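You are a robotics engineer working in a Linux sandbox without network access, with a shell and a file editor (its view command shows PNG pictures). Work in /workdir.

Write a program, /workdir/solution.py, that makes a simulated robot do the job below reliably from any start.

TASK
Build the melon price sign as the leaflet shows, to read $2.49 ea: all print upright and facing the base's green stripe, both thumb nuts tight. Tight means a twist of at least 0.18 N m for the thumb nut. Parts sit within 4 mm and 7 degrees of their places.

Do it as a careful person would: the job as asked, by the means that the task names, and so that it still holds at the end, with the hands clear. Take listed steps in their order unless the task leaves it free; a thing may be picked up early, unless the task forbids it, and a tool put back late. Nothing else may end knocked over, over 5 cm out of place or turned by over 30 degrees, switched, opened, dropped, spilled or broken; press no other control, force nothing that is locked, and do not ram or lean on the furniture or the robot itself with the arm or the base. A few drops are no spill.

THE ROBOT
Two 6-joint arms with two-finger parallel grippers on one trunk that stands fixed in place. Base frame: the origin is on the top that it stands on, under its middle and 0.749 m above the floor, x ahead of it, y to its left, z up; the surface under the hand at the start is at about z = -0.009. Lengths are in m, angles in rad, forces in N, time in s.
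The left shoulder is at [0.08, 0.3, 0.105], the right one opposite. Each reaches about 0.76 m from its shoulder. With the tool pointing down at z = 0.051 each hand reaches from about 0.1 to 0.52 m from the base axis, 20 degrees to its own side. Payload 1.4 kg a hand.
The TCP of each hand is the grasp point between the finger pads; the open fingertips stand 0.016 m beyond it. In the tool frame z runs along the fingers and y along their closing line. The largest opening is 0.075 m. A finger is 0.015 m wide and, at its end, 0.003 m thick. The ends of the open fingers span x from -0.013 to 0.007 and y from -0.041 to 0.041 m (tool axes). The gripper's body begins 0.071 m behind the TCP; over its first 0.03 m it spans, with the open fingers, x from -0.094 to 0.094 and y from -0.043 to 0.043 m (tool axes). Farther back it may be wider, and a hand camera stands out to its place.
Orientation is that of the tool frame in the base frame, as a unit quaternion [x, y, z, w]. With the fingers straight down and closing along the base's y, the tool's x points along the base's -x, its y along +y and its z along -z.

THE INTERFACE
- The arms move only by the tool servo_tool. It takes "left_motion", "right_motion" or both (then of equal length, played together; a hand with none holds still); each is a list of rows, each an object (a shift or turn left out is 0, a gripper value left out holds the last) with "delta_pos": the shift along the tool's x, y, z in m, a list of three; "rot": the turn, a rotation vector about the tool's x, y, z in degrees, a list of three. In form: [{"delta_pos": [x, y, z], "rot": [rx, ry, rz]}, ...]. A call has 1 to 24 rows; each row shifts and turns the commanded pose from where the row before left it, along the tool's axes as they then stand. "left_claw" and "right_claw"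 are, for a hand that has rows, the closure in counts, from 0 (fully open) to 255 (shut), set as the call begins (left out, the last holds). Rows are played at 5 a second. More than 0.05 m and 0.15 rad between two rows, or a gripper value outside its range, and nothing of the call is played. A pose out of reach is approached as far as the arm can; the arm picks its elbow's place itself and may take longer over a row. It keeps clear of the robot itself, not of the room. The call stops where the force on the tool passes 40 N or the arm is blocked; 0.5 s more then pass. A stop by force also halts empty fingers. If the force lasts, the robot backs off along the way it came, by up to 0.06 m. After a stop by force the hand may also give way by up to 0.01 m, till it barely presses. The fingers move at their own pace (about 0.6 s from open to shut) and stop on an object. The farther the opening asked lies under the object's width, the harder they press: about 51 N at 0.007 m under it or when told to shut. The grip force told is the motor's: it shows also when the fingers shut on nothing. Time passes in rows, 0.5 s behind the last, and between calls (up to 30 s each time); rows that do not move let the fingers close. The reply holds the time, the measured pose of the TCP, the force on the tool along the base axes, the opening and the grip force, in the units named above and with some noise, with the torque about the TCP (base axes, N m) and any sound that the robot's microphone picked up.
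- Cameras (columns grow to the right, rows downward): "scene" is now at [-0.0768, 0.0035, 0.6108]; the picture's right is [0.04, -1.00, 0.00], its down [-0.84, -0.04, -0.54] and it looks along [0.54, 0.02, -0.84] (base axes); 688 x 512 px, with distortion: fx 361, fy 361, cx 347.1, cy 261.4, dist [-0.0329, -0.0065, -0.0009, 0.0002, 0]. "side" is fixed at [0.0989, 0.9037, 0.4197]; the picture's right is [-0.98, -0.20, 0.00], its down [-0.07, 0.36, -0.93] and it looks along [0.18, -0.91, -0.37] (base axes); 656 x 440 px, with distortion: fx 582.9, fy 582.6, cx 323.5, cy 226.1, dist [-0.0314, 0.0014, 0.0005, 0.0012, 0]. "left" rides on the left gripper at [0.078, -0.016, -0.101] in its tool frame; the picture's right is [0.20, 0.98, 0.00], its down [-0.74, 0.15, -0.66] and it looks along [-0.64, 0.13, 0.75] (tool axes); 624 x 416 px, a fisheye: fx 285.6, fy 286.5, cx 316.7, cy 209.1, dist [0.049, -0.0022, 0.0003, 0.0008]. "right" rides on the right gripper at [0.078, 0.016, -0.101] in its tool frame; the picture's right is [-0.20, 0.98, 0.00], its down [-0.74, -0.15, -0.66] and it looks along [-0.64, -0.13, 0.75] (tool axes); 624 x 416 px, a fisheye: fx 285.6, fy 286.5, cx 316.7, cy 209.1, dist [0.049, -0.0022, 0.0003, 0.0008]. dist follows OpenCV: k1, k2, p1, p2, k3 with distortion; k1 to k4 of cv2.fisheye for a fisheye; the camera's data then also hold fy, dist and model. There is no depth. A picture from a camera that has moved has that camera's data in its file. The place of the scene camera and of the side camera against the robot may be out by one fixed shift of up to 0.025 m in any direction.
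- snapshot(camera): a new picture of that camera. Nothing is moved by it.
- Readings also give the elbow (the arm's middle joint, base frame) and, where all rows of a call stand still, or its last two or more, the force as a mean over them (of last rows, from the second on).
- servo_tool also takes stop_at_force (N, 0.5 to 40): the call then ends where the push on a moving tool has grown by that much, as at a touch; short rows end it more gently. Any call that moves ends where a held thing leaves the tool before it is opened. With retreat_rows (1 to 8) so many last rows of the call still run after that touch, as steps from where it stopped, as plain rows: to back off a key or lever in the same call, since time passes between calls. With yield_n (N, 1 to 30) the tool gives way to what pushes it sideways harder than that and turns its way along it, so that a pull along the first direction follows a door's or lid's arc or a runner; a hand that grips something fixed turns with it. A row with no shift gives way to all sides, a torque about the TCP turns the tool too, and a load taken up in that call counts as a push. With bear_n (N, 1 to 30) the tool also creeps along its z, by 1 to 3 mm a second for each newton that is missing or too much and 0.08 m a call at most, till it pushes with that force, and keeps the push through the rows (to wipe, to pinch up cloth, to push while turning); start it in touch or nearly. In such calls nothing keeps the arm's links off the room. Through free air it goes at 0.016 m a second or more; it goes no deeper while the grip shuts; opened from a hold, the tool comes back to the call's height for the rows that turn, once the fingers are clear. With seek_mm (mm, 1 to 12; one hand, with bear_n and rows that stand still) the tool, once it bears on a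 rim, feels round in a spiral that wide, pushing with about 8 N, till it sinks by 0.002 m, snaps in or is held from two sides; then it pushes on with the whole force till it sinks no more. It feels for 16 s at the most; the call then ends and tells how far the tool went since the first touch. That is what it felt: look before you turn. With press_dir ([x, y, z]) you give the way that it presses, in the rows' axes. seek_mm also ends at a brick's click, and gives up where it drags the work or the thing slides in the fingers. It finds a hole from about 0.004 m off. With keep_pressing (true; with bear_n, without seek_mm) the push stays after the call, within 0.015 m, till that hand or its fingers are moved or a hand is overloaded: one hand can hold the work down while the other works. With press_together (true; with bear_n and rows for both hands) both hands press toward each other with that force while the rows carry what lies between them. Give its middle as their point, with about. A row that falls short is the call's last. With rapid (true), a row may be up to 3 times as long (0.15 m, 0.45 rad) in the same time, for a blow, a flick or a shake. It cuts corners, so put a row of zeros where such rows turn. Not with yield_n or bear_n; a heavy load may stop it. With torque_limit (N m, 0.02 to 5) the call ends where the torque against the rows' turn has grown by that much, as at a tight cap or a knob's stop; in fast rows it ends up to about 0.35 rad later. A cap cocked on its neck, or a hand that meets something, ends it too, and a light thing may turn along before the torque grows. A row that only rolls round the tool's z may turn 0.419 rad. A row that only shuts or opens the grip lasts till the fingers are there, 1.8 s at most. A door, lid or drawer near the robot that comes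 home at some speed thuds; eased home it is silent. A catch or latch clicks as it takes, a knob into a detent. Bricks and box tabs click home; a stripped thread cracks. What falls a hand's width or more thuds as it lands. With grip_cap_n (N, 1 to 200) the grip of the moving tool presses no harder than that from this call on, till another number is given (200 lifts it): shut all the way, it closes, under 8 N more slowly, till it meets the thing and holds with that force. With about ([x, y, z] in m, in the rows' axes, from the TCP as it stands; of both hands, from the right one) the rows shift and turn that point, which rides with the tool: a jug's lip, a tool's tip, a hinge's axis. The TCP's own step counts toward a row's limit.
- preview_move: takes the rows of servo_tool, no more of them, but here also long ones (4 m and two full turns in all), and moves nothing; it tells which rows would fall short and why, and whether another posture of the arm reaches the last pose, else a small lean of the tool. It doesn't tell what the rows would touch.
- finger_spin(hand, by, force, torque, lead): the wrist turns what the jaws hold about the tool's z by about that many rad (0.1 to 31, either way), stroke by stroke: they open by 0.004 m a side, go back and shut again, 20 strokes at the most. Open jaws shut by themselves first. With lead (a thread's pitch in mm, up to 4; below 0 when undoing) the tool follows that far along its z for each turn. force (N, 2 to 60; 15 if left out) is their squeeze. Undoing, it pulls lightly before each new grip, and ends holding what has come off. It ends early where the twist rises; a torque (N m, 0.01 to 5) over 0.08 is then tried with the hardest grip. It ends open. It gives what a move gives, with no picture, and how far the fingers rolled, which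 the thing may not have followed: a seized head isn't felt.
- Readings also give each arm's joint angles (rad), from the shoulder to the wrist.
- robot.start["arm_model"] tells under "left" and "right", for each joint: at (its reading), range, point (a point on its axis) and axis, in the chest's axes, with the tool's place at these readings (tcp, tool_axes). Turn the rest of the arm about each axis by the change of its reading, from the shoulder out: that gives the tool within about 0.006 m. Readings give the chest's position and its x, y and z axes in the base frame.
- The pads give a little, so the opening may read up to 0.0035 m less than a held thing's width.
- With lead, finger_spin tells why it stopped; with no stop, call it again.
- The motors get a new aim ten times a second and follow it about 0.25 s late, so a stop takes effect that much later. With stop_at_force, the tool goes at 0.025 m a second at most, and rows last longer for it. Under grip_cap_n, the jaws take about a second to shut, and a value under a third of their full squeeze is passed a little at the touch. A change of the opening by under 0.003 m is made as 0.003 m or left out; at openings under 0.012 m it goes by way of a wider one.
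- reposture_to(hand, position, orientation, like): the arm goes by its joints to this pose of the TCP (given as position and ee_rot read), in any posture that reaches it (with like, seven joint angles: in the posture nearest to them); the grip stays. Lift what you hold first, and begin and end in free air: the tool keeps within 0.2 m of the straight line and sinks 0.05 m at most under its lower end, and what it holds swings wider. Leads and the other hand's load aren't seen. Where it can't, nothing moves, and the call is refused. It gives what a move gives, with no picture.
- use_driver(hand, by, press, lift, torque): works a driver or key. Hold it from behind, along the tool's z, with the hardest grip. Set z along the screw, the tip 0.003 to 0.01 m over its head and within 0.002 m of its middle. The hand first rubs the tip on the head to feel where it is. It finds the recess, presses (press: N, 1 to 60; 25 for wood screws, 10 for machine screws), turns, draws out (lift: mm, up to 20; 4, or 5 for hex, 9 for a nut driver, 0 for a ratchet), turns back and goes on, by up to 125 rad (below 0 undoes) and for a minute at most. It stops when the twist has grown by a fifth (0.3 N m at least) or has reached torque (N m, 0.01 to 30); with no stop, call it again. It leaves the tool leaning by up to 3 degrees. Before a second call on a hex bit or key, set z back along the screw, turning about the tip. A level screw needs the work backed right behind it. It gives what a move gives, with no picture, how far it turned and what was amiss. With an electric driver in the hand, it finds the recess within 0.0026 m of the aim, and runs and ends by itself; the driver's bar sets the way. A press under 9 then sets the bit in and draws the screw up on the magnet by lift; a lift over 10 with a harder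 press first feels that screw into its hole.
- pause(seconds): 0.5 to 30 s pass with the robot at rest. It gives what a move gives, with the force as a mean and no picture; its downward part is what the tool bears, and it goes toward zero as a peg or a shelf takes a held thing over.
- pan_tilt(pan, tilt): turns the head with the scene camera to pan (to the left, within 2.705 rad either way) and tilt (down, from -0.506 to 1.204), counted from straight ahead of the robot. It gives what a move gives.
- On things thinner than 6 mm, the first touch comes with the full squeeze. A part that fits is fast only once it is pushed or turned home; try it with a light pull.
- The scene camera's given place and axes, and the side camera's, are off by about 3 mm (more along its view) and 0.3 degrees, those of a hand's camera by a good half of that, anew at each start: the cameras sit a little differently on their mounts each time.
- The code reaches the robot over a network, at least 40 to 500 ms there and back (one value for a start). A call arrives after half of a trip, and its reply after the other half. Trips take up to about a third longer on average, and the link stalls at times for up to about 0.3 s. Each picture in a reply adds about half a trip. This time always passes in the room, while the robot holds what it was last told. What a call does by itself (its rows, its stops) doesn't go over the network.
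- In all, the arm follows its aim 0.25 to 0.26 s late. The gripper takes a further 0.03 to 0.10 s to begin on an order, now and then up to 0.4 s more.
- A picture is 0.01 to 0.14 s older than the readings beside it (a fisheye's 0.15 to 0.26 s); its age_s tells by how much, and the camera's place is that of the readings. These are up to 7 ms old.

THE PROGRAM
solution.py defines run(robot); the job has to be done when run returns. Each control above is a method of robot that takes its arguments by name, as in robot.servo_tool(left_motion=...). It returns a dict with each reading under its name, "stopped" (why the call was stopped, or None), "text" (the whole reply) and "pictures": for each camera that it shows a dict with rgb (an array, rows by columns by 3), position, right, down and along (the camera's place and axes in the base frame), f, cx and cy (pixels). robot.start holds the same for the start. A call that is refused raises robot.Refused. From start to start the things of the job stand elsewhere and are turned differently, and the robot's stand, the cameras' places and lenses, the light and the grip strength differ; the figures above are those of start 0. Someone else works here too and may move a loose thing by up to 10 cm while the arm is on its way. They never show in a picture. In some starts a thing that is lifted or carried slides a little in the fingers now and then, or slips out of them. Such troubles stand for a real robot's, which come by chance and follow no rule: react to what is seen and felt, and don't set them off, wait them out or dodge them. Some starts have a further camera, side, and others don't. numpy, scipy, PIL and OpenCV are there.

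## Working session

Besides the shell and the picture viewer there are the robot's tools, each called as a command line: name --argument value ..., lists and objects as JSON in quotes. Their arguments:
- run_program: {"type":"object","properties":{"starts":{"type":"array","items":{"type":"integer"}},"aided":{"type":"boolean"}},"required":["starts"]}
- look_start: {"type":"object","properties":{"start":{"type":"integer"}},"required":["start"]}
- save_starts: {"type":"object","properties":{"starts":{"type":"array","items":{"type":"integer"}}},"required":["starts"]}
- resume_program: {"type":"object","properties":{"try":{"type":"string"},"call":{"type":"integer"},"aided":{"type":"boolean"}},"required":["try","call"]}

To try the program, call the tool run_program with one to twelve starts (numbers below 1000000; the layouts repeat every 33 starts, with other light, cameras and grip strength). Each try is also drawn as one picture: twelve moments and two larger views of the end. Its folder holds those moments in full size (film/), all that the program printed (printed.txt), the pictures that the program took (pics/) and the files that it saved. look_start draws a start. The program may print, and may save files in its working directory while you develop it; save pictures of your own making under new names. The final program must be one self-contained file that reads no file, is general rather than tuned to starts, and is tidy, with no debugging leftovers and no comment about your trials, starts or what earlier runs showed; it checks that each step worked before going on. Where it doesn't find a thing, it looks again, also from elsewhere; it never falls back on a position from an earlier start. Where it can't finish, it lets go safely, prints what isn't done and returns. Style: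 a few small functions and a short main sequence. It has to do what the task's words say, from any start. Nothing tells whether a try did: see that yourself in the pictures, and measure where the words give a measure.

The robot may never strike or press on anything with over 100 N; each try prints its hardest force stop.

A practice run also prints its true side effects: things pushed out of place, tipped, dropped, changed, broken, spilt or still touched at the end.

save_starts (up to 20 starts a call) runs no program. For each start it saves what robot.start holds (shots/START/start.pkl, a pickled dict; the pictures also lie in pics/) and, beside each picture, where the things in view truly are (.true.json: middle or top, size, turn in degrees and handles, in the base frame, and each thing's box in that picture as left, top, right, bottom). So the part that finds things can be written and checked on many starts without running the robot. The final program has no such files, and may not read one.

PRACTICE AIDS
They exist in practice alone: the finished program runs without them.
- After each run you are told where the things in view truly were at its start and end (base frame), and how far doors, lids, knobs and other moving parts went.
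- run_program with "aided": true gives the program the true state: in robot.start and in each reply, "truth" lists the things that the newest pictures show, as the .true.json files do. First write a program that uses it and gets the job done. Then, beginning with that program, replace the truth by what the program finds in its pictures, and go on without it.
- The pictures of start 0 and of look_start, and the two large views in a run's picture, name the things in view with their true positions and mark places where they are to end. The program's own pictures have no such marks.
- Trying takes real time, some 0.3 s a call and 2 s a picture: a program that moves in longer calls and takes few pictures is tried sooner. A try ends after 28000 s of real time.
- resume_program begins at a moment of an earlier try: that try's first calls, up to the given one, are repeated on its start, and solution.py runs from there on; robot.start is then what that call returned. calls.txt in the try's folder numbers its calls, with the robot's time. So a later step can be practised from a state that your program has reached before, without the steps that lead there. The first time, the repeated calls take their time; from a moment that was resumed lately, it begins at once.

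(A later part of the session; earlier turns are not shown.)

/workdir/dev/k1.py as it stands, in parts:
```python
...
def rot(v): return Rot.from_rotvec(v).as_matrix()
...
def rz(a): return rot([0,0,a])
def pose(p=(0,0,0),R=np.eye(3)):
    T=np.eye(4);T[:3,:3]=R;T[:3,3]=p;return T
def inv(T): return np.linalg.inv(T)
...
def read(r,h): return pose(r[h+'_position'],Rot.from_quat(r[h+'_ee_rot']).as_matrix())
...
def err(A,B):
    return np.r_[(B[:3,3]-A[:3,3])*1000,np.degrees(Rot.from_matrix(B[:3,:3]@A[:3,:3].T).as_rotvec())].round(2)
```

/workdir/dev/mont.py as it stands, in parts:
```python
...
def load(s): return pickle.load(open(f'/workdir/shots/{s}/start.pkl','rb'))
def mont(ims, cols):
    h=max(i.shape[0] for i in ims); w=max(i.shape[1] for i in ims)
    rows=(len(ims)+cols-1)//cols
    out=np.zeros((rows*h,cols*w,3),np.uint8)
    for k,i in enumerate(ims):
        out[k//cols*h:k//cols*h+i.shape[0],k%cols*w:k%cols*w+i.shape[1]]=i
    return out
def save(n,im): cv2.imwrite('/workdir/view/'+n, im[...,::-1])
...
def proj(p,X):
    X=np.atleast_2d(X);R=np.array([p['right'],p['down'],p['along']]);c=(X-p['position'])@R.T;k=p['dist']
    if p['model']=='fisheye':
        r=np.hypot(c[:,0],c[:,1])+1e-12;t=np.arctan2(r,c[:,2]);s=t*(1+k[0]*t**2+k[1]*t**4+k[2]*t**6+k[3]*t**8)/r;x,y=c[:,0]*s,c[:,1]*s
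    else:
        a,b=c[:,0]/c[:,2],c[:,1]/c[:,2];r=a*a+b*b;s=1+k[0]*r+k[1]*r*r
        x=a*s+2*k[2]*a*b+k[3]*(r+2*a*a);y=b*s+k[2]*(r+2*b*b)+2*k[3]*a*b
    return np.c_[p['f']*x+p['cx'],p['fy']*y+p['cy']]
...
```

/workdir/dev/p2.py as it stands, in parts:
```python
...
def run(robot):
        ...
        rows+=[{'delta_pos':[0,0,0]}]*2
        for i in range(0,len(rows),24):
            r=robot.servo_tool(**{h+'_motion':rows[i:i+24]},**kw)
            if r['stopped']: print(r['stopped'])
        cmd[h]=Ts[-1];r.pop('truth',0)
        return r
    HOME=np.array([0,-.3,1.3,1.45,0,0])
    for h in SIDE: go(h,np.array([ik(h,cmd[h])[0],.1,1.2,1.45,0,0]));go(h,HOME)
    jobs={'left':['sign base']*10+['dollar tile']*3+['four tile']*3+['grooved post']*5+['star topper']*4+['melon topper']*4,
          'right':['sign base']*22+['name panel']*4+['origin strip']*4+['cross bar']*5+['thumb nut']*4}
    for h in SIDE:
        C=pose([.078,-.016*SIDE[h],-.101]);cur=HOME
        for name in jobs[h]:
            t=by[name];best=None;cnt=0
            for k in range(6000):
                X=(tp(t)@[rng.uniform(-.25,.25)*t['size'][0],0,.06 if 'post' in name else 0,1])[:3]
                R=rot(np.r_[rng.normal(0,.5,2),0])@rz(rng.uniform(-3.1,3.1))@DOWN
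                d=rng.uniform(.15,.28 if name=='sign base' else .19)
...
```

View /workdir/view/a.png

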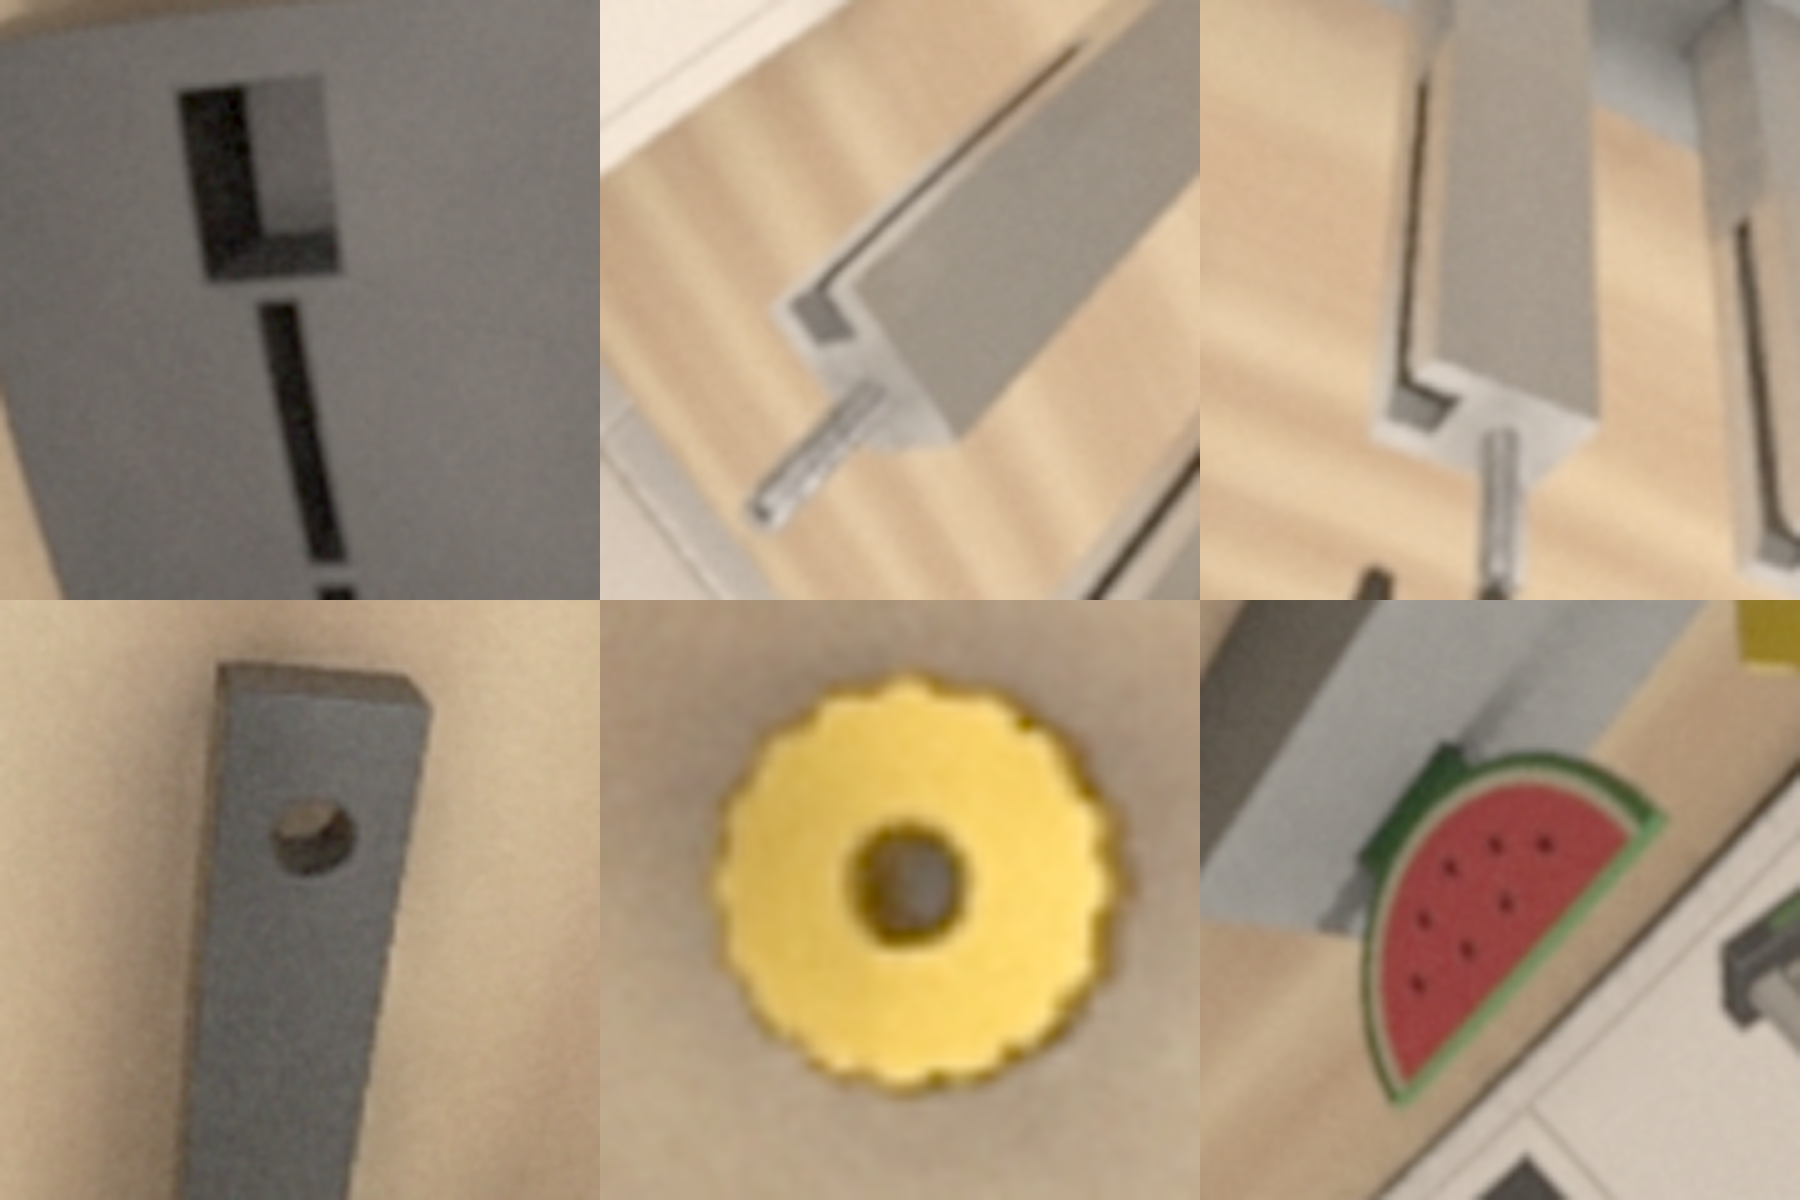

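```bash
cd /workdir; cat > dev/v0.py <<'E'
import os; os.environ['OMP_NUM_THREADS']='1'; os.environ['OPENBLAS_NUM_THREADS']='1'
import sys; sys.path.insert(0,'/workdir/dev')
from k1 import *
from mont import *
def apply(T,X): return X@T[:3,:3].T+T[:3,3]
def twist(d): return pose(d[:3],rot(d[3:]))
TAGS=[]
def seg(a,b,n1,n2,kind=0,tag='',step=.0015):
    a,b=np.array(a,float),np.array(b,float);L=np.linalg.norm(b-a);n=max(1,int(round(L/step)))
    u=(np.arange(n)+.5)/n
    if tag not in TAGS: TAGS.append(tag)
    return np.c_[a+u[:,None]*(b-a),np.tile(np.r_[(b-a)/n,n1,n2,kind,TAGS.index(tag)],(n,1))]
def prism(out,z0,z1,smooth=False,tag='',foot=True):
    out=np.array(out,float);E=[];d=np.roll(out,-1,0)-out;N=np.c_[d[:,1],-d[:,0],0*d[:,0]];N/=np.linalg.norm(N,axis=1)[:,None]
    for i,(a,b) in enumerate(zip(out,out+d)):
        E+=[seg([*a,z1],[*b,z1],N[i],[0,0,1],0,f'{tag}t{i if not smooth else ""}'),seg([*a,z0],[*a,z1],N[i],N[i-1],2*smooth,f'{tag}v{i if not smooth else ""}')]
        if foot:E+=[seg([*a,z0],[*b,z0],N[i],[0,0,-1],0,f'{tag}b{i if not smooth else ""}')]
    return np.vstack(E)
def rect(w,d,x=0,y=0): return [(x+i*w/2,y+j*d/2) for i,j in((-1,-1),(1,-1),(1,1),(-1,1))]
def circ(r,x=0,y=0,n=20): return [(x+r*np.cos(t),y+r*np.sin(t)) for t in np.arange(n)*2*np.pi/n]
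def rim(out,z,tag=''):
    return np.vstack([seg([*a,z],[*b,z],[0,0,1],[0,0,1],1,tag+(str(i) if len(out)==4 else '')) for i,(a,b) in enumerate(zip(out,out[1:]+out[:1]))])
def box(w,d,z0,z1,x=0,y=0): return [x,y,(z0+z1)/2,w/2,d/2,(z1-z0)/2]
def project(p,c):
    k=p['dist']
    if p['model']=='fisheye':
        r=np.hypot(c[...,0],c[...,1])+1e-12;t=np.arctan2(r,c[...,2]);s=t*(1+k[0]*t**2+k[1]*t**4+k[2]*t**6+k[3]*t**8)/r
    else:
        r=(c[...,0]**2+c[...,1]**2)/c[...,2]**2;s=(1+k[0]*r+k[1]*r*r)/c[...,2]
    return np.stack([p['f']*s*c[...,0]+p['cx'],p['fy']*s*c[...,1]+p['cy']],-1)
def campose(p):
    return pose(p['position'],Rot.from_matrix(np.array([p['right'],p['down'],p['along']]).T).as_matrix())
def hidden(X,solids):
    hid=np.zeros(len(X),bool)
    for M,b in solids:
        Mi=inv(M);o=Mi[:3,3]-b[:3];d=X@Mi[:3,:3].T+1e-12;hs=np.array(b[3:])-2e-4
        t1=(-hs-o)/d;t2=(hs-o)/d;a=np.minimum(t1,t2).max(1);e=np.maximum(t1,t2).min(1)
        hid|=(a<e)&(a<1)&(e>0)
    return hid
def hand_mask(p,mount,w):
    m=np.zeros(p['rgb'].shape[:2],np.uint8);g=w/2;Mi=inv(mount)
    parts=[np.array([(x,s*(g+y),z) for x,y,z in [(.007,0,.016),(-.008,0,.016),(.007,.003,.016),(-.008,.003,.016),(.002,0,-.07),(.002,.03,-.05),(.002,.03,-.07),(-.09,0,-.06),(-.09,.03,-.06)]]) for s in(1,-1)]
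    parts.append(np.array([(x,y,z) for x in(-.094,0) for y in(-.05,.05) for z in(-.06,-.12)]))
    for P in parts:
        P=np.vstack([P[:,None]*u+P[None]*(1-u) for u in(0,.25,.5)]).reshape(-1,3)
        cv2.fillConvexPoly(m,cv2.convexHull(project(p,apply(Mi,P)).round().astype(np.int32)),1)
    yy,xx=np.indices(m.shape);m[np.hypot(xx-p['cx'],yy-p['cy'])>325]=1
    return cv2.dilate(m,np.ones((9,9),np.uint8))
def samples(p,M,E,solids,mask,gap=4):
    X=apply(M,E[:,:3]);R=M[:3,:3];v=X/np.linalg.norm(X,axis=1)[:,None]
    f1=-(E[:,6:9]@R.T*v).sum(1);f2=-(E[:,9:12]@R.T*v).sum(1)
    u=project(p,X);H,W=mask.shape
    ok=(np.maximum(f1,f2)>0.0)&((E[:,12]!=2)|(f1*f2<0))&(X[:,2]>.01)&(u[:,0]>3)&(u[:,0]<W-4)&(u[:,1]>3)&(u[:,1]<H-4)
    i=np.flatnonzero(ok);i=i[mask[u[i,1].astype(int),u[i,0].astype(int)]==0]
    t=project(p,X[i]+E[i,3:6]@R.T*.1)-u[i];L=np.linalg.norm(t,axis=1)+1e-12
    c=np.floor(np.cumsum(np.minimum(L*10/gap,1)));keep=np.diff(c,prepend=0)>0
    keep[keep]=~hidden(X[i[keep]],solids)
    i=i[keep];t=t[keep]/L[keep,None];n=np.c_[-t[:,1],t[:,0]]
    g=np.stack([((project(p,X[i]+e*1e-5)-u[i])*n).sum(1)*1e5 for e in np.eye(3)],1)
    return dict(u=u[i],n=n,J=np.c_[g,np.cross(X[i],g)],kind=E[i,12],tag=E[i,13].astype(int),go=g@R)
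def prep(rgb,gam=1.): return cv2.GaussianBlur((255*(rgb/255.)**gam).astype(np.float32),(0,0),.6)
def peaks(img,u,n,kind,R,K=6):
    o=np.arange(-R-1.5,R+1.6,.5);t=np.c_[n[:,1],-n[:,0]];P=0
    for s in(-2,-1,0,1,2):
        g=(u[:,None]+o[None,:,None]*n[:,None]+s*t[:,None]).astype(np.float32)
        P=P+cv2.remap(img,g[...,0],g[...,1],cv2.INTER_LINEAR,borderMode=cv2.BORDER_REPLICATE)/5
    D=P[:,2:]-P[:,:-2];G=np.sqrt((D*D).mean(2));lum=P[:,1:-1].mean(2);o=o[2:-2]
    G=np.where((kind[:,None]==1)&(D.sum(2)<0),0,G)
    a,b,c=G[:,:-2],G[:,1:-1],G[:,2:]
    s=np.where((b>a)&(b>=c),b/np.sqrt(lum[:,1:-1]+20),0);w=s**3/(s**3+.3**3)
    off=o+.25*(a-c)/np.minimum(a-2*b+c,-1e-6)
    k=np.argsort(-s,1)[:,:K]
    w=np.take_along_axis(w,k,1)
    return np.where(w>0,np.take_along_axis(off,k,1),0),w
def solve(A,off,w,starts,sigmas,noise=1.):
    Z=starts;I=np.eye(A.shape[1]);AA=(A[:,:,None]*A[:,None]).reshape(len(A),-1)
    for s in sigmas:
        r=off[None]-(Z@A.T)[...,None];e=w*np.exp(-.5*(r/s)**2);tot=e.sum(2)+.15
        W=(tot-.15)/tot;y=(e*off).sum(2)/tot;k=1/(max(s*2,noise))**2
        Z=np.linalg.solve(I+k*(W@AA).reshape(-1,*I.shape),k*(y@A)[...,None])[...,0]
    sc=np.log(tot/.15).sum(1)-(Z*Z).sum(1);b=sc.argmax()
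    return Z[b],W[b],y[b]/np.maximum(W[b],1e-9),sc[b]
def cat(S): return {k:np.concatenate([s[k] for s in S]) for k in S[0]}
def draw(p,S,W=None,k=2):
    im=cv2.resize((255*(p['rgb']/255.)**.7).astype(np.uint8),None,fx=k,fy=k,interpolation=cv2.INTER_CUBIC)
    for i,u in enumerate(S['u']): cv2.circle(im,tuple(((u+.5)*k-.5).round().astype(int)),1,(0,255,0) if W is None or W[i]>.5 else (255,0,0),-1)
    return im
def adj(T):
    R=T[:3,:3];A=np.zeros((6,6));A[:3,:3]=A[3:,3:]=R;A[:3,3:]=np.cross(T[:3,3],R.T).T;return A
rng=np.random.default_rng(0)
def fit_rigid(p,img,mask,items,others,L,ranges=(36,8,3,2)):
    """items: list of (M,edges,boxes) in cam frame moved together by twist L@z"""
    z=np.zeros(L.shape[1])
    for R in ranges:
        D=twist(L@z);sol=[(D@M,b) for M,E,B in items for b in B]+others
        S=cat([samples(p,D@M,E,sol,mask,6 if R>10 else 4) for M,E,B in items])
        if len(S['u'])<8: return None
        A=S['J']@L;off,w=peaks(img,S['u'],S['n'],S['kind'],R,6 if R>5 else 2);off=off+(A@z)[:,None]
        if R>10: st=rng.normal(size=(100,len(z)));sg=[8,6,4,4,3,3,2,2,1.5,1.5]
        elif R>5:
            C=np.linalg.cholesky(inv(np.eye(len(z))+A.T@A/len(A)/4));st=z+rng.normal(size=(40,len(z)))@C.T;st[0]=z;sg=[2,1.5,1.5,1,1,.7,.7]
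        else: st=z[None];sg=[.8,.7,.7]
        z,W,y,sc=solve(A,off,w,st,sg)
    S['W']=W;S['res']=y-A@z;S['info']=S['J'].T@(S['J']*W[:,None])
    return twist(L@z),S
def models(P):
    m={}
    m['sign base']=(np.vstack([prism(rect(.274,.09),0,.024,tag='base')]+[rim(rect(P['sl'],P['sw'],i*P['pitch']),.024,f'slot{i+2}_') for i in range(-2,3)]+[rim(rect(P['kl'],P['kw'],s*P['kx']),.024,f'sock{s}_') for s in(-1,1)]),[box(.274,.09,0,.024)])
    m['tile']=(prism(rect(.037,.005),0,.068,tag='tile'),[box(.037,.005,0,.068)])
    m['origin strip']=(prism(rect(.22,.004),0,.018,tag='strip'),[box(.22,.004,0,.018)])
    m['name panel']=(prism(rect(.22,.004),0,.047,tag='panel'),[box(.22,.004,0,.047)])
    g=P['gw']/2;x=.012-P['gd'];h=P['ph']
    m['grooved post']=(np.vstack([prism([(-.012,-.009),(.012,-.009),(.012,-g),(x,-g),(x,g),(.012,g),(.012,.009),(-.012,.009)],P['gz'],h,tag='post',foot=False),seg([.012,-g,P['gz']],[.012,g,P['gz']],[1,0,0],[1,0,0],0,'gfloor')]+[seg([*a,0],[*a,P['gz']],[np.sign(a[0]),0,0],[0,np.sign(a[1]),0],0,f'postl{i}') for i,a in enumerate(rect(.024,.018))]+[prism(circ(.0025,P['sx'],n=10),h,.166,True,'stud',False)]),[box(.024,.018,0,P['gz']),box(.012+x,.018,0,h,(x-.012)/2)]+[box(.024,.009-g,0,h,0,s*(g+.009)/2) for s in(1,-1)])
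    m['cross bar']=(np.vstack([prism(rect(.268,.02),0,.012,tag='bar')]+[rim(circ(P['hr'],s*P['hx'],n=12),.012,f'hole{s}') for s in(1,-1)]+[rim(rect(P['tl'],P['tw'],s*P['tx']),.012,f'bslot{s}_') for s in(1,-1)]),[box(.268,.02,0,.012)])
    m['thumb nut']=(np.vstack([prism(circ(.0128),P['nz'],.015,True,'nut'),rim(circ(.0035,n=12),.015,'bore')]),[box(.018,.018,0,.015)])
    m['panel holder']=(prism(rect(.17,.09),0,.014,tag='ph'),[box(.17,.09,0,.014)])
    m['post holder']=(prism(rect(.28,.06),0,.024,tag='oh'),[box(.28,.06,0,.024)])
    m['tile holder']=(np.vstack([prism(rect(.22,.11),0,P['t1'],tag='th'),prism(rect(.22,P['td'],0,.055-P['td']/2),P['t1'],.05,tag='tu',foot=False)]),[box(.22,.11,0,P['t1']),box(.22,P['td'],0,.05,0,.055-P['td']/2)])
    return m
PAR=dict(sl=.038,sw=.006,pitch=.041,kl=.025,kw=.019,kx=.117,gw=.0055,gd=.007,ph=.144,gz=.075,sx=-.003,hr=.0038,hx=.12,tl=.022,tw=.005,tx=.045,nz=.004,t1=.018,td=.04)
def world(tr):
    out=[];by={}
    for t in tr:
        T=pose([*t['centre'][:2],t['foot_top_z'][0]],rz(np.radians(t['yaw'])));by[t['name']]=T
        if 'tile' not in t['name'] and 'holder' not in t['name'] and t['name']!='leaflet': out.append((t['name'],T))
    H=by['dollar tile']@pose([.027,.035,-.006]);out.append(('tile holder',H))
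    out+=[('tile',H@pose([(i-1.5)*.054,y,z])) for i in range(4) for y,z in((-.035,.006),(.035,.038))]
    out+=[('post holder',by['star topper']@pose([-.028,0,-.015])),('panel holder',by['name panel']@pose([0,-.025,-.004]))]
    return out
E
cat > dev/f0.py <<'E'
from v0 import *
m=models(PAR)
for s in map(int,sys.argv[1:]):
    tr,Lg=pickle.load(open(f'/workdir/runs/005_start{s}/log.pkl','rb'));Wd=world(tr);out=[];ims=[];t0=time.time()
    for i,l in enumerate(Lg):
        p=l['pic'];h=l['h'];C=campose(p);mount=inv(read(l['r'],h))@C
        mask=hand_mask(p,mount,l['r'][h+'_grip_width']);img=prep(p['rgb'])
        L=adj(inv(mount))@np.diag([.006]*3+[.04]*3)
        D,S=fit_rigid(p,img,mask,[(inv(C)@T,*m[n]) for n,T in Wd],[],L)
        Ct=C@inv(D);out.append((Ct,S['W'].mean()))
        if s==8 and i%3==0: print(i,h,l['name'],len(S['W']),S['W'].mean().round(2),err(C@inv(mount),Ct@inv(mount)))
        if i in(10,16,20,50): ims.append(draw(p,S,S['W'],1.5))
    print(time.time()-t0)
    pickle.dump(out,open(f'/workdir/dev/c{s}.pkl','wb'))
    if s==8: save('a.png',mont(ims,2))
E
cd dev; (python3 f0.py 8 6 & python3 f0.py 20 31; wait)
```

```text
Traceback (most recent call last):
  File "/workdir/dev/f0.py", line 9, in <module>
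    D,S=fit_rigid(p,img,mask,[(inv(C)@T,*m[n]) for n,T in Wd],[],L)
                                         ~^^^
KeyError: 'melon topper'
Traceback (most recent call last):
  File "/workdir/dev/f0.py", line 9, in <module>
    D,S=fit_rigid(p,img,mask,[(inv(C)@T,*m[n]) for n,T in Wd],[],L)
                                         ~^^^
KeyError: 'melon topper'
```

View /workdir/view/a.png

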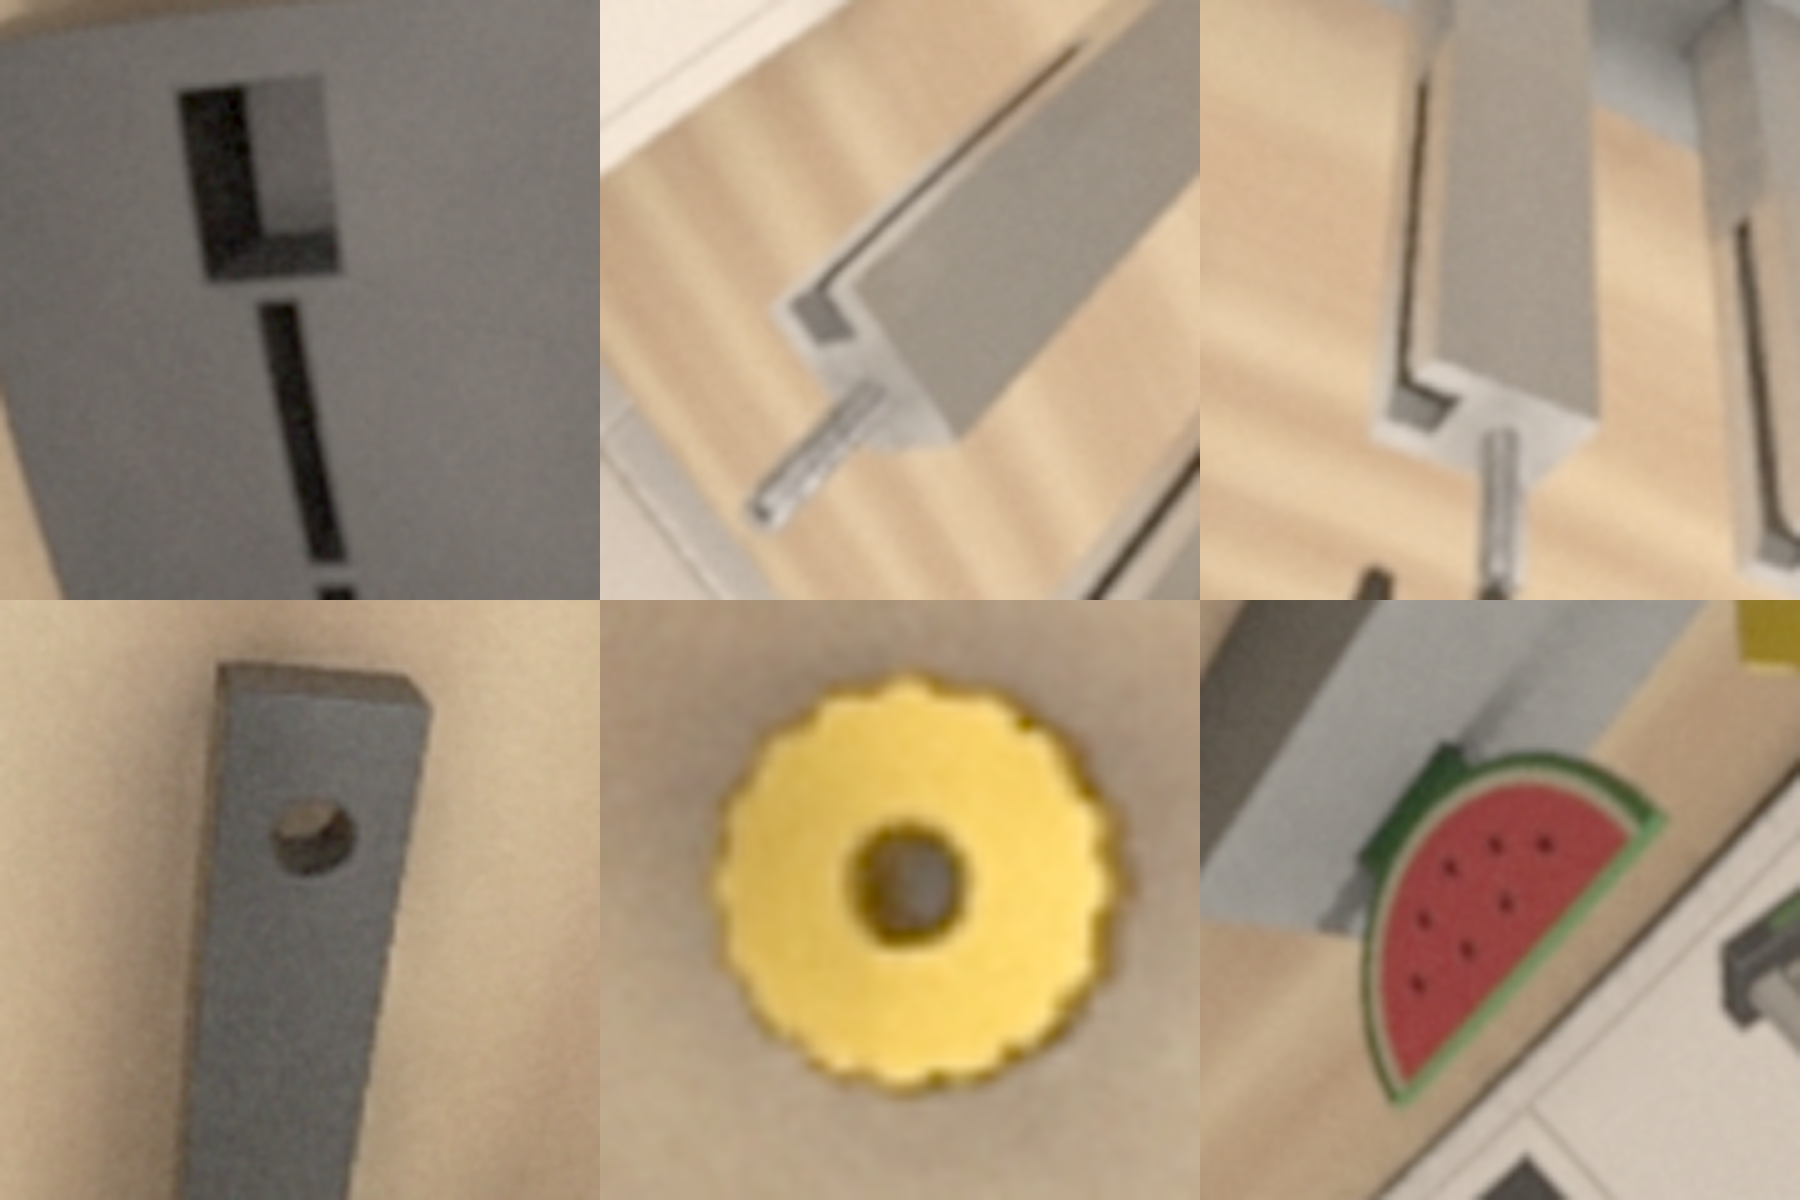

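```bash
cd /workdir/dev; sed -i 's/for n,T in Wd\]/for n,T in Wd if n in m]/' f0.py; (python3 f0.py 8 6 & python3 f0.py 20 31; wait)
```

```text
8.265754222869873
7.538026809692383
0 left sign base 554 0.77 [ 9.9  10.56 -8.34  3.36 -0.09 -0.43]
3 left sign base 1228 0.74 [  3.38  11.47 -10.55   3.19   0.72  -1.13]
6 left sign base 944 0.72 [ 8.95 10.99 -7.17  3.14  0.31 -0.55]
9 left sign base 839 0.69 [ 9.07 11.41 -8.53  3.23  0.45 -0.57]
12 left four tile 1331 0.71 [ 4.35 11.42 -2.47  3.56  0.57 -0.74]
15 left grooved post 632 0.75 [ 0.51  9.64 -2.71  2.18  2.35 -1.13]
18 left grooved post 573 0.76 [ 1.9   8.65 -1.92  2.72  2.38 -0.92]
21 left melon topper 561 0.74 [ 7.43 11.11 -6.26  3.44  1.03 -0.54]
24 right sign base 673 0.82 [ 3.52 -0.74 -2.32  1.68 -0.91 -4.88]
27 right sign base 751 0.79 [ 3.67  0.4  -2.81  0.89 -0.55 -4.77]
30 right sign base 581 0.78 [ 4.02 -2.97  1.06  2.36  0.52 -4.23]
33 right sign base 1113 0.76 [-1.25  0.52 -7.02  2.84 -1.1  -4.71]
36 right sign base 1036 0.81 [ 2.25 -0.16  0.78  2.28  0.42 -4.39]
39 right sign base 1140 0.79 [ 1.33  0.47  0.09  3.06  0.14 -3.86]
42 right sign base 602 0.78 [-5.08  0.75 -6.21  1.37 -0.94 -5.05]
45 right sign base 539 0.82 [ 4.44 -5.59 -1.22  0.81  1.08 -3.75]
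48 right name panel 521 0.79 [ 0.05 -8.91 -0.35  0.76 -3.03 -5.09]
51 right origin strip 508 0.79 [-0.63 -7.13  1.3   2.09 -2.41 -4.28]
54 right cross bar 489 0.75 [ 4.43 -3.07  0.93  3.   -1.09 -3.97]
57 right cross bar 536 0.82 [ 3.45 -0.12 -0.64  2.29 -0.63 -4.42]
60 right thumb nut 590 0.78 [ 2.11  1.53 -2.75 -0.07  0.38 -4.65]
8.913230895996094
8.411977052688599
```

View /workdir/view/a.png

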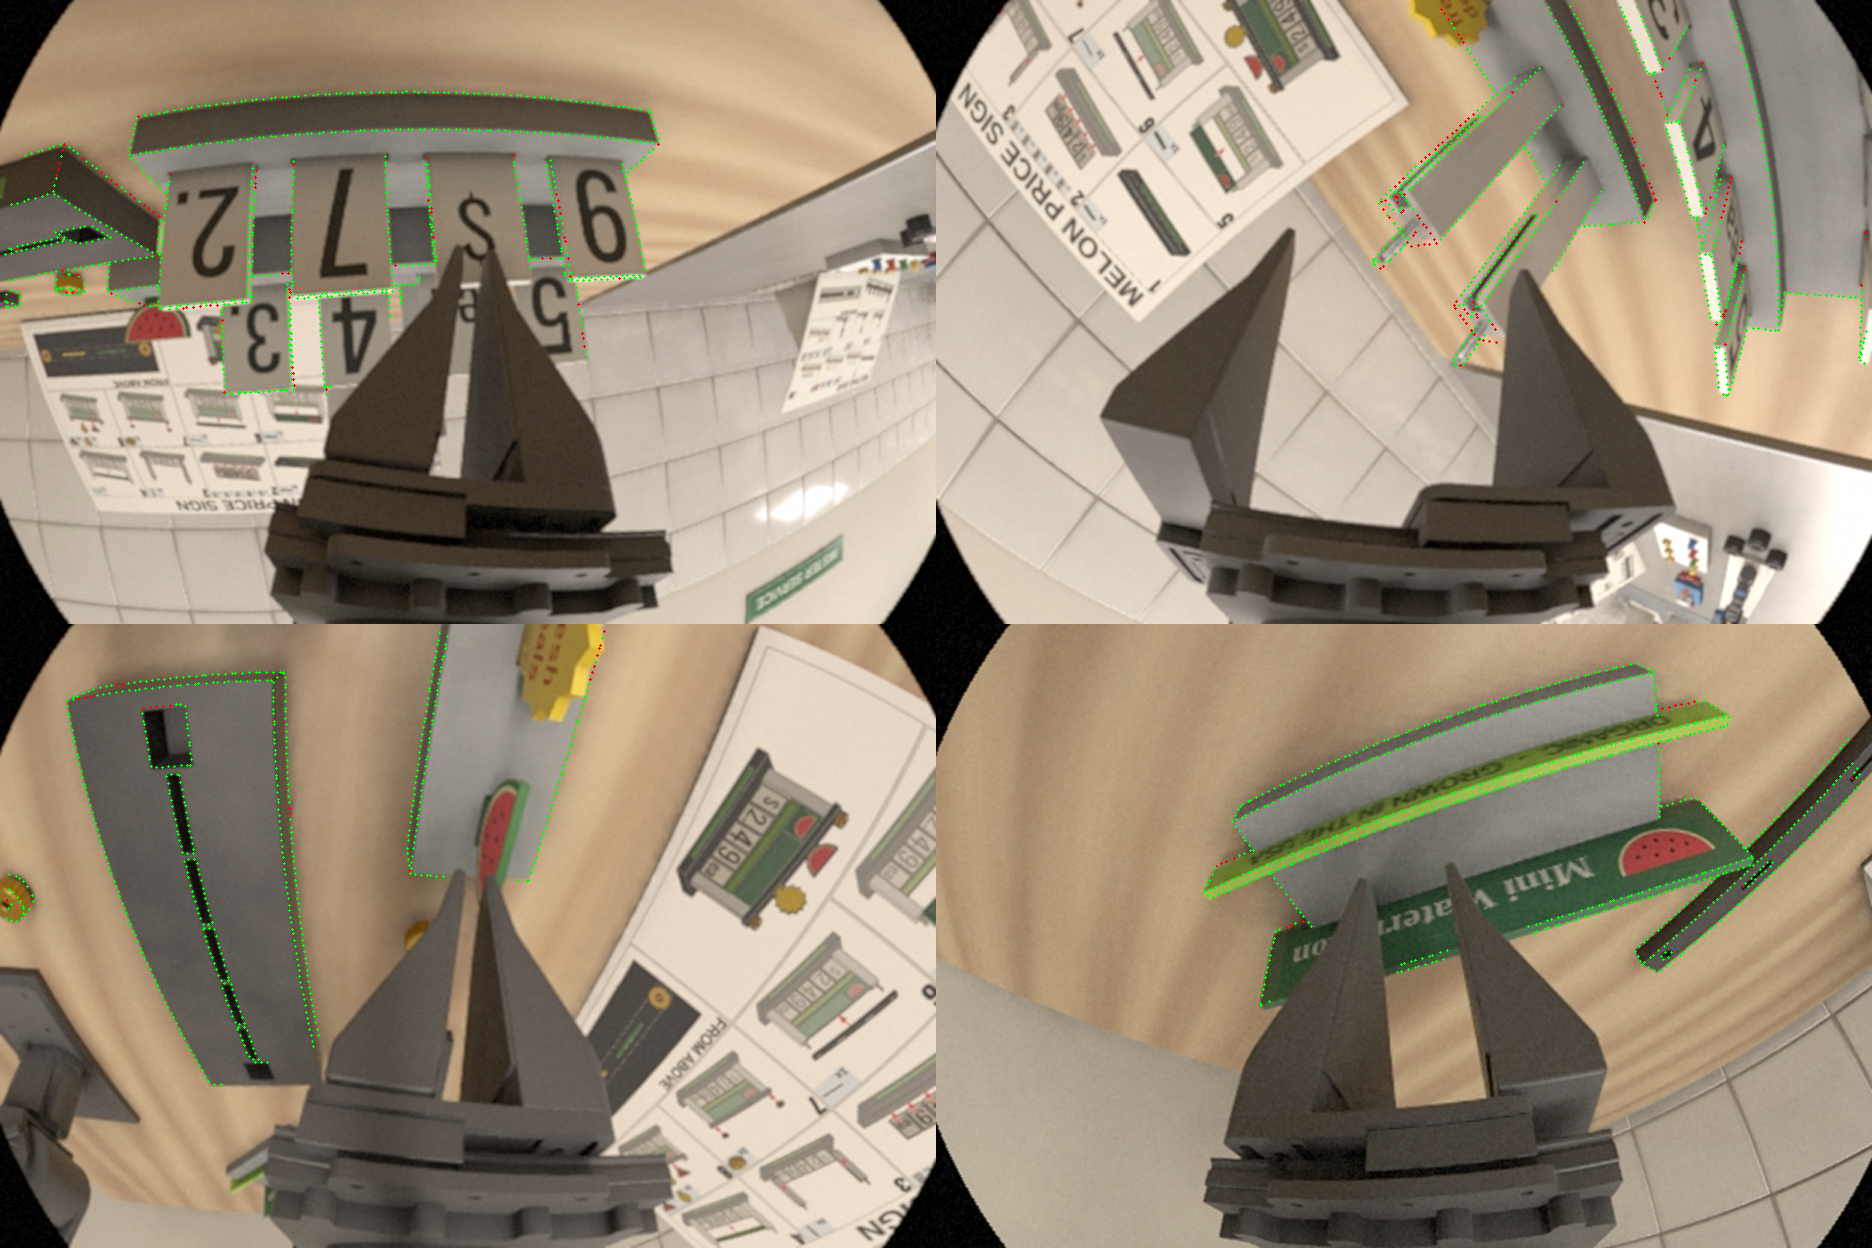

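```bash
cd /workdir/dev; python3 - <<'E'
s=open('v0.py').read()
s=s.replace("go=g@R)","go=g@R,i=i)")
s=s.replace("prism(rect(.274,.09),0,.024,tag='base')","prism(rect(.274,P['bw']),0,.024,tag='base')")
s=s.replace("prism(rect(.037,.005),0,.068,tag='tile')","prism(rect(P['til'],P['tit']),0,.068,tag='tile')")
s=s.replace("prism(rect(.22,.004),0,.018,tag='strip')","prism(rect(P['stl'],P['stt']),0,P['sth'],tag='strip')")
s=s.replace("prism(rect(.22,.004),0,.047,tag='panel')","prism(rect(P['pal'],P['pat']),0,P['pah'],tag='panel')")
s=s.replace("circ(.0025,P['sx'],n=10),h,.166","circ(P['sr'],P['sx'],n=10),h,P['sh']")
s=s.replace("circ(.0128)","circ(P['nr'])").replace("circ(.0035,n=12)","circ(P['br'],n=12)")
s=s.replace("ph=.144","bw=.09,til=.037,tit=.005,stl=.22,stt=.004,sth=.018,pal=.22,pat=.004,pah=.047,sr=.0025,sh=.166,nr=.0128,br=.0035,ph=.141")
open('v0.py','w').write(s)
E
cat > ba.py <<'E'
from v0 import *
P=dict(PAR);keys=list(P)
s=int(sys.argv[1]);gam=float(sys.argv[2])
tr,Lg=pickle.load(open(f'/workdir/runs/005_start{s}/log.pkl','rb'));Wd=[[n,T] for n,T in world(tr) if n in models(P)]
C=[c for c,_ in pickle.load(open(f'c{s}.pkl','rb'))];W0=[T.copy() for n,T in Wd]
masks=[hand_mask(l['pic'],inv(read(l['r'],l['h']))@campose(l['pic']),l['r'][l['h']+'_grip_width']) for l in Lg];imgs=[prep(l['pic']['rgb'],gam) for l in Lg]
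nc,no,npar=len(C),len(Wd),len(keys);N=6*nc+6*no+npar+4;ex=np.zeros(4)
for it in range(9):
    m=models(P);dm=[models({**P,k:P[k]+1e-7}) for k in keys]
    dE={n:np.stack([(d[n][0][:,:3]-m[n][0][:,:3])*1e7 if d[n][0].shape==m[n][0].shape else 0*m[n][0][:,:3] for d in dm],2) for n in m}
    H=np.eye(N)*1e-3;g=np.zeros(N);rs=[]
    for c,l in enumerate(Lg):
        p=dict(l['pic']);p['cx']+=ex[0];p['cy']+=ex[1];p['f']*=1+ex[2];p['fy']*=1+ex[3]
        sol=[(inv(C[c])@T,b) for n,T in Wd for b in m[n][1]]
        for o,(n,T) in enumerate(Wd):
            M=inv(C[c])@T;S=samples(p,M,m[n][0],sol,masks[c],3)
            if len(S['u'])<3: continue
            off,w=peaks(imgs[c],S['u'],S['n'],S['kind'],4,3);sg=[2,2,1.5,1.5,1,1,.7,.7,.7][it]
            e=w*np.exp(-.5*(off/sg)**2);k=e.argmax(1);y=off[np.arange(len(k)),k];W=e.max(1)/(e.sum(1)+.15)
            W=W*(np.linalg.norm(S['J'][:,:3],axis=1)>850)
            J=np.c_[-S['J'],S['J']@adj(M),np.einsum('ni,nik->nk',S['go'],dE[n][S['i']]),S['n'],S['n']*(S['u']-[p['cx'],p['cy']])]
            ix=np.r_[6*c:6*c+6,6*nc+6*o:6*nc+6*o+6,6*nc+6*no:N]
            H[np.ix_(ix,ix)]+=J.T@(J*W[:,None]);g[ix]+=J.T@(W*y);rs+=list(y[W>.5])
    for o,(n,T) in enumerate(Wd):
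        sd=np.array([.001,.001,.0002,.0003,.0003,.01]) if n not in('tile','grooved post','name panel','origin strip') else np.array([.001,.001,.0002,.03,.003,.02])
        D=inv(T)@W0[o];ix=np.r_[6*nc+6*o:6*nc+6*o+6];H[ix,ix]+=sd**-2;g[ix]+=np.r_[D[:3,3],Rot.from_matrix(D[:3,:3]).as_rotvec()]/sd**2
    ix=np.r_[6*nc+6*no:N-4];H[ix,ix]+=1e6
    d=np.linalg.solve(H,g)
    C=[c@twist(d[6*i:6*i+6]) for i,c in enumerate(C)]
    for o in range(no): Wd[o][1]=Wd[o][1]@twist(d[6*nc+6*o:][:6])
    for i,k in enumerate(keys): P[k]+=d[6*nc+6*no+i]
    ex+=d[-4:]
print(s,gam,'rms',np.std(rs).round(3),ex,' '.join(f'{k}={v*1000:.2f}' for k,v in P.items()))
pickle.dump((C,Wd,ex),open(f'ba{s}.pkl','wb'))
E
(python3 ba.py 8 1.6; python3 ba.py 8 1; python3 ba.py 6 1) & (python3 ba.py 20 1; python3 ba.py 31 1); wait
```

```text
20 1.0 rms 0.404 [ 0.908   0.7304 -0.0015 -0.0039] sl=38.02 sw=6.06 pitch=41.04 kl=24.64 kw=18.91 kx=116.06 gw=4.84 gd=6.96 bw=89.40 til=36.90 tit=4.95 stl=220.85 stt=4.24 sth=16.54 pal=221.08 pat=4.29 pah=46.01 sr=2.47 sh=166.26 nr=12.69 br=3.34 ph=142.77 gz=76.85 sx=-2.52 hr=4.13 hx=119.32 tl=24.86 tw=4.61 tx=45.11 nz=5.34 t1=16.93 td=40.99
8 1.6 rms 0.386 [-0.1688  1.1196  0.     -0.0032] sl=38.35 sw=6.58 pitch=41.02 kl=24.99 kw=19.51 kx=116.06 gw=5.70 gd=7.08 bw=89.57 til=36.97 tit=4.99 stl=221.22 stt=4.29 sth=16.77 pal=221.42 pat=4.39 pah=46.31 sr=2.60 sh=165.70 nr=12.73 br=3.55 ph=142.92 gz=76.16 sx=-2.64 hr=4.35 hx=119.32 tl=25.09 tw=4.91 tx=45.14 nz=5.25 t1=17.51 td=40.95
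31 1.0 rms 0.398 [-0.2599  0.8656 -0.0005 -0.0039] sl=37.97 sw=5.93 pitch=41.03 kl=24.63 kw=18.83 kx=116.11 gw=4.60 gd=8.12 bw=89.53 til=37.00 tit=5.00 stl=220.85 stt=4.31 sth=16.90 pal=221.45 pat=4.39 pah=45.98 sr=2.50 sh=166.00 nr=12.16 br=3.58 ph=142.14 gz=75.00 sx=-3.00 hr=3.89 hx=119.44 tl=24.97 tw=4.73 tx=45.09 nz=4.15 t1=17.19 td=41.17
8 1.0 rms 0.416 [ 0.0275  1.3098 -0.0003 -0.0035] sl=38.02 sw=6.21 pitch=41.02 kl=24.70 kw=19.21 kx=116.08 gw=5.23 gd=6.98 bw=89.49 til=37.00 tit=5.09 stl=220.99 stt=4.43 sth=16.58 pal=221.28 pat=4.41 pah=46.03 sr=2.57 sh=165.66 nr=12.70 br=3.37 ph=142.85 gz=76.13 sx=-2.67 hr=4.21 hx=119.42 tl=24.73 tw=4.60 tx=45.13 nz=5.39 t1=17.33 td=41.08
6 1.0 rms 0.391 [-0.488   1.1415  0.0007 -0.0014] sl=38.25 sw=6.30 pitch=41.05 kl=24.81 kw=19.13 kx=116.15 gw=4.90 gd=6.80 bw=89.51 til=36.78 tit=5.06 stl=220.88 stt=4.12 sth=16.14 pal=221.05 pat=4.36 pah=45.38 sr=2.46 sh=166.02 nr=12.79 br=3.28 ph=143.22 gz=76.93 sx=-2.47 hr=4.23 hx=119.36 tl=25.13 tw=4.97 tx=45.17 nz=5.48 t1=16.94 td=40.86
```

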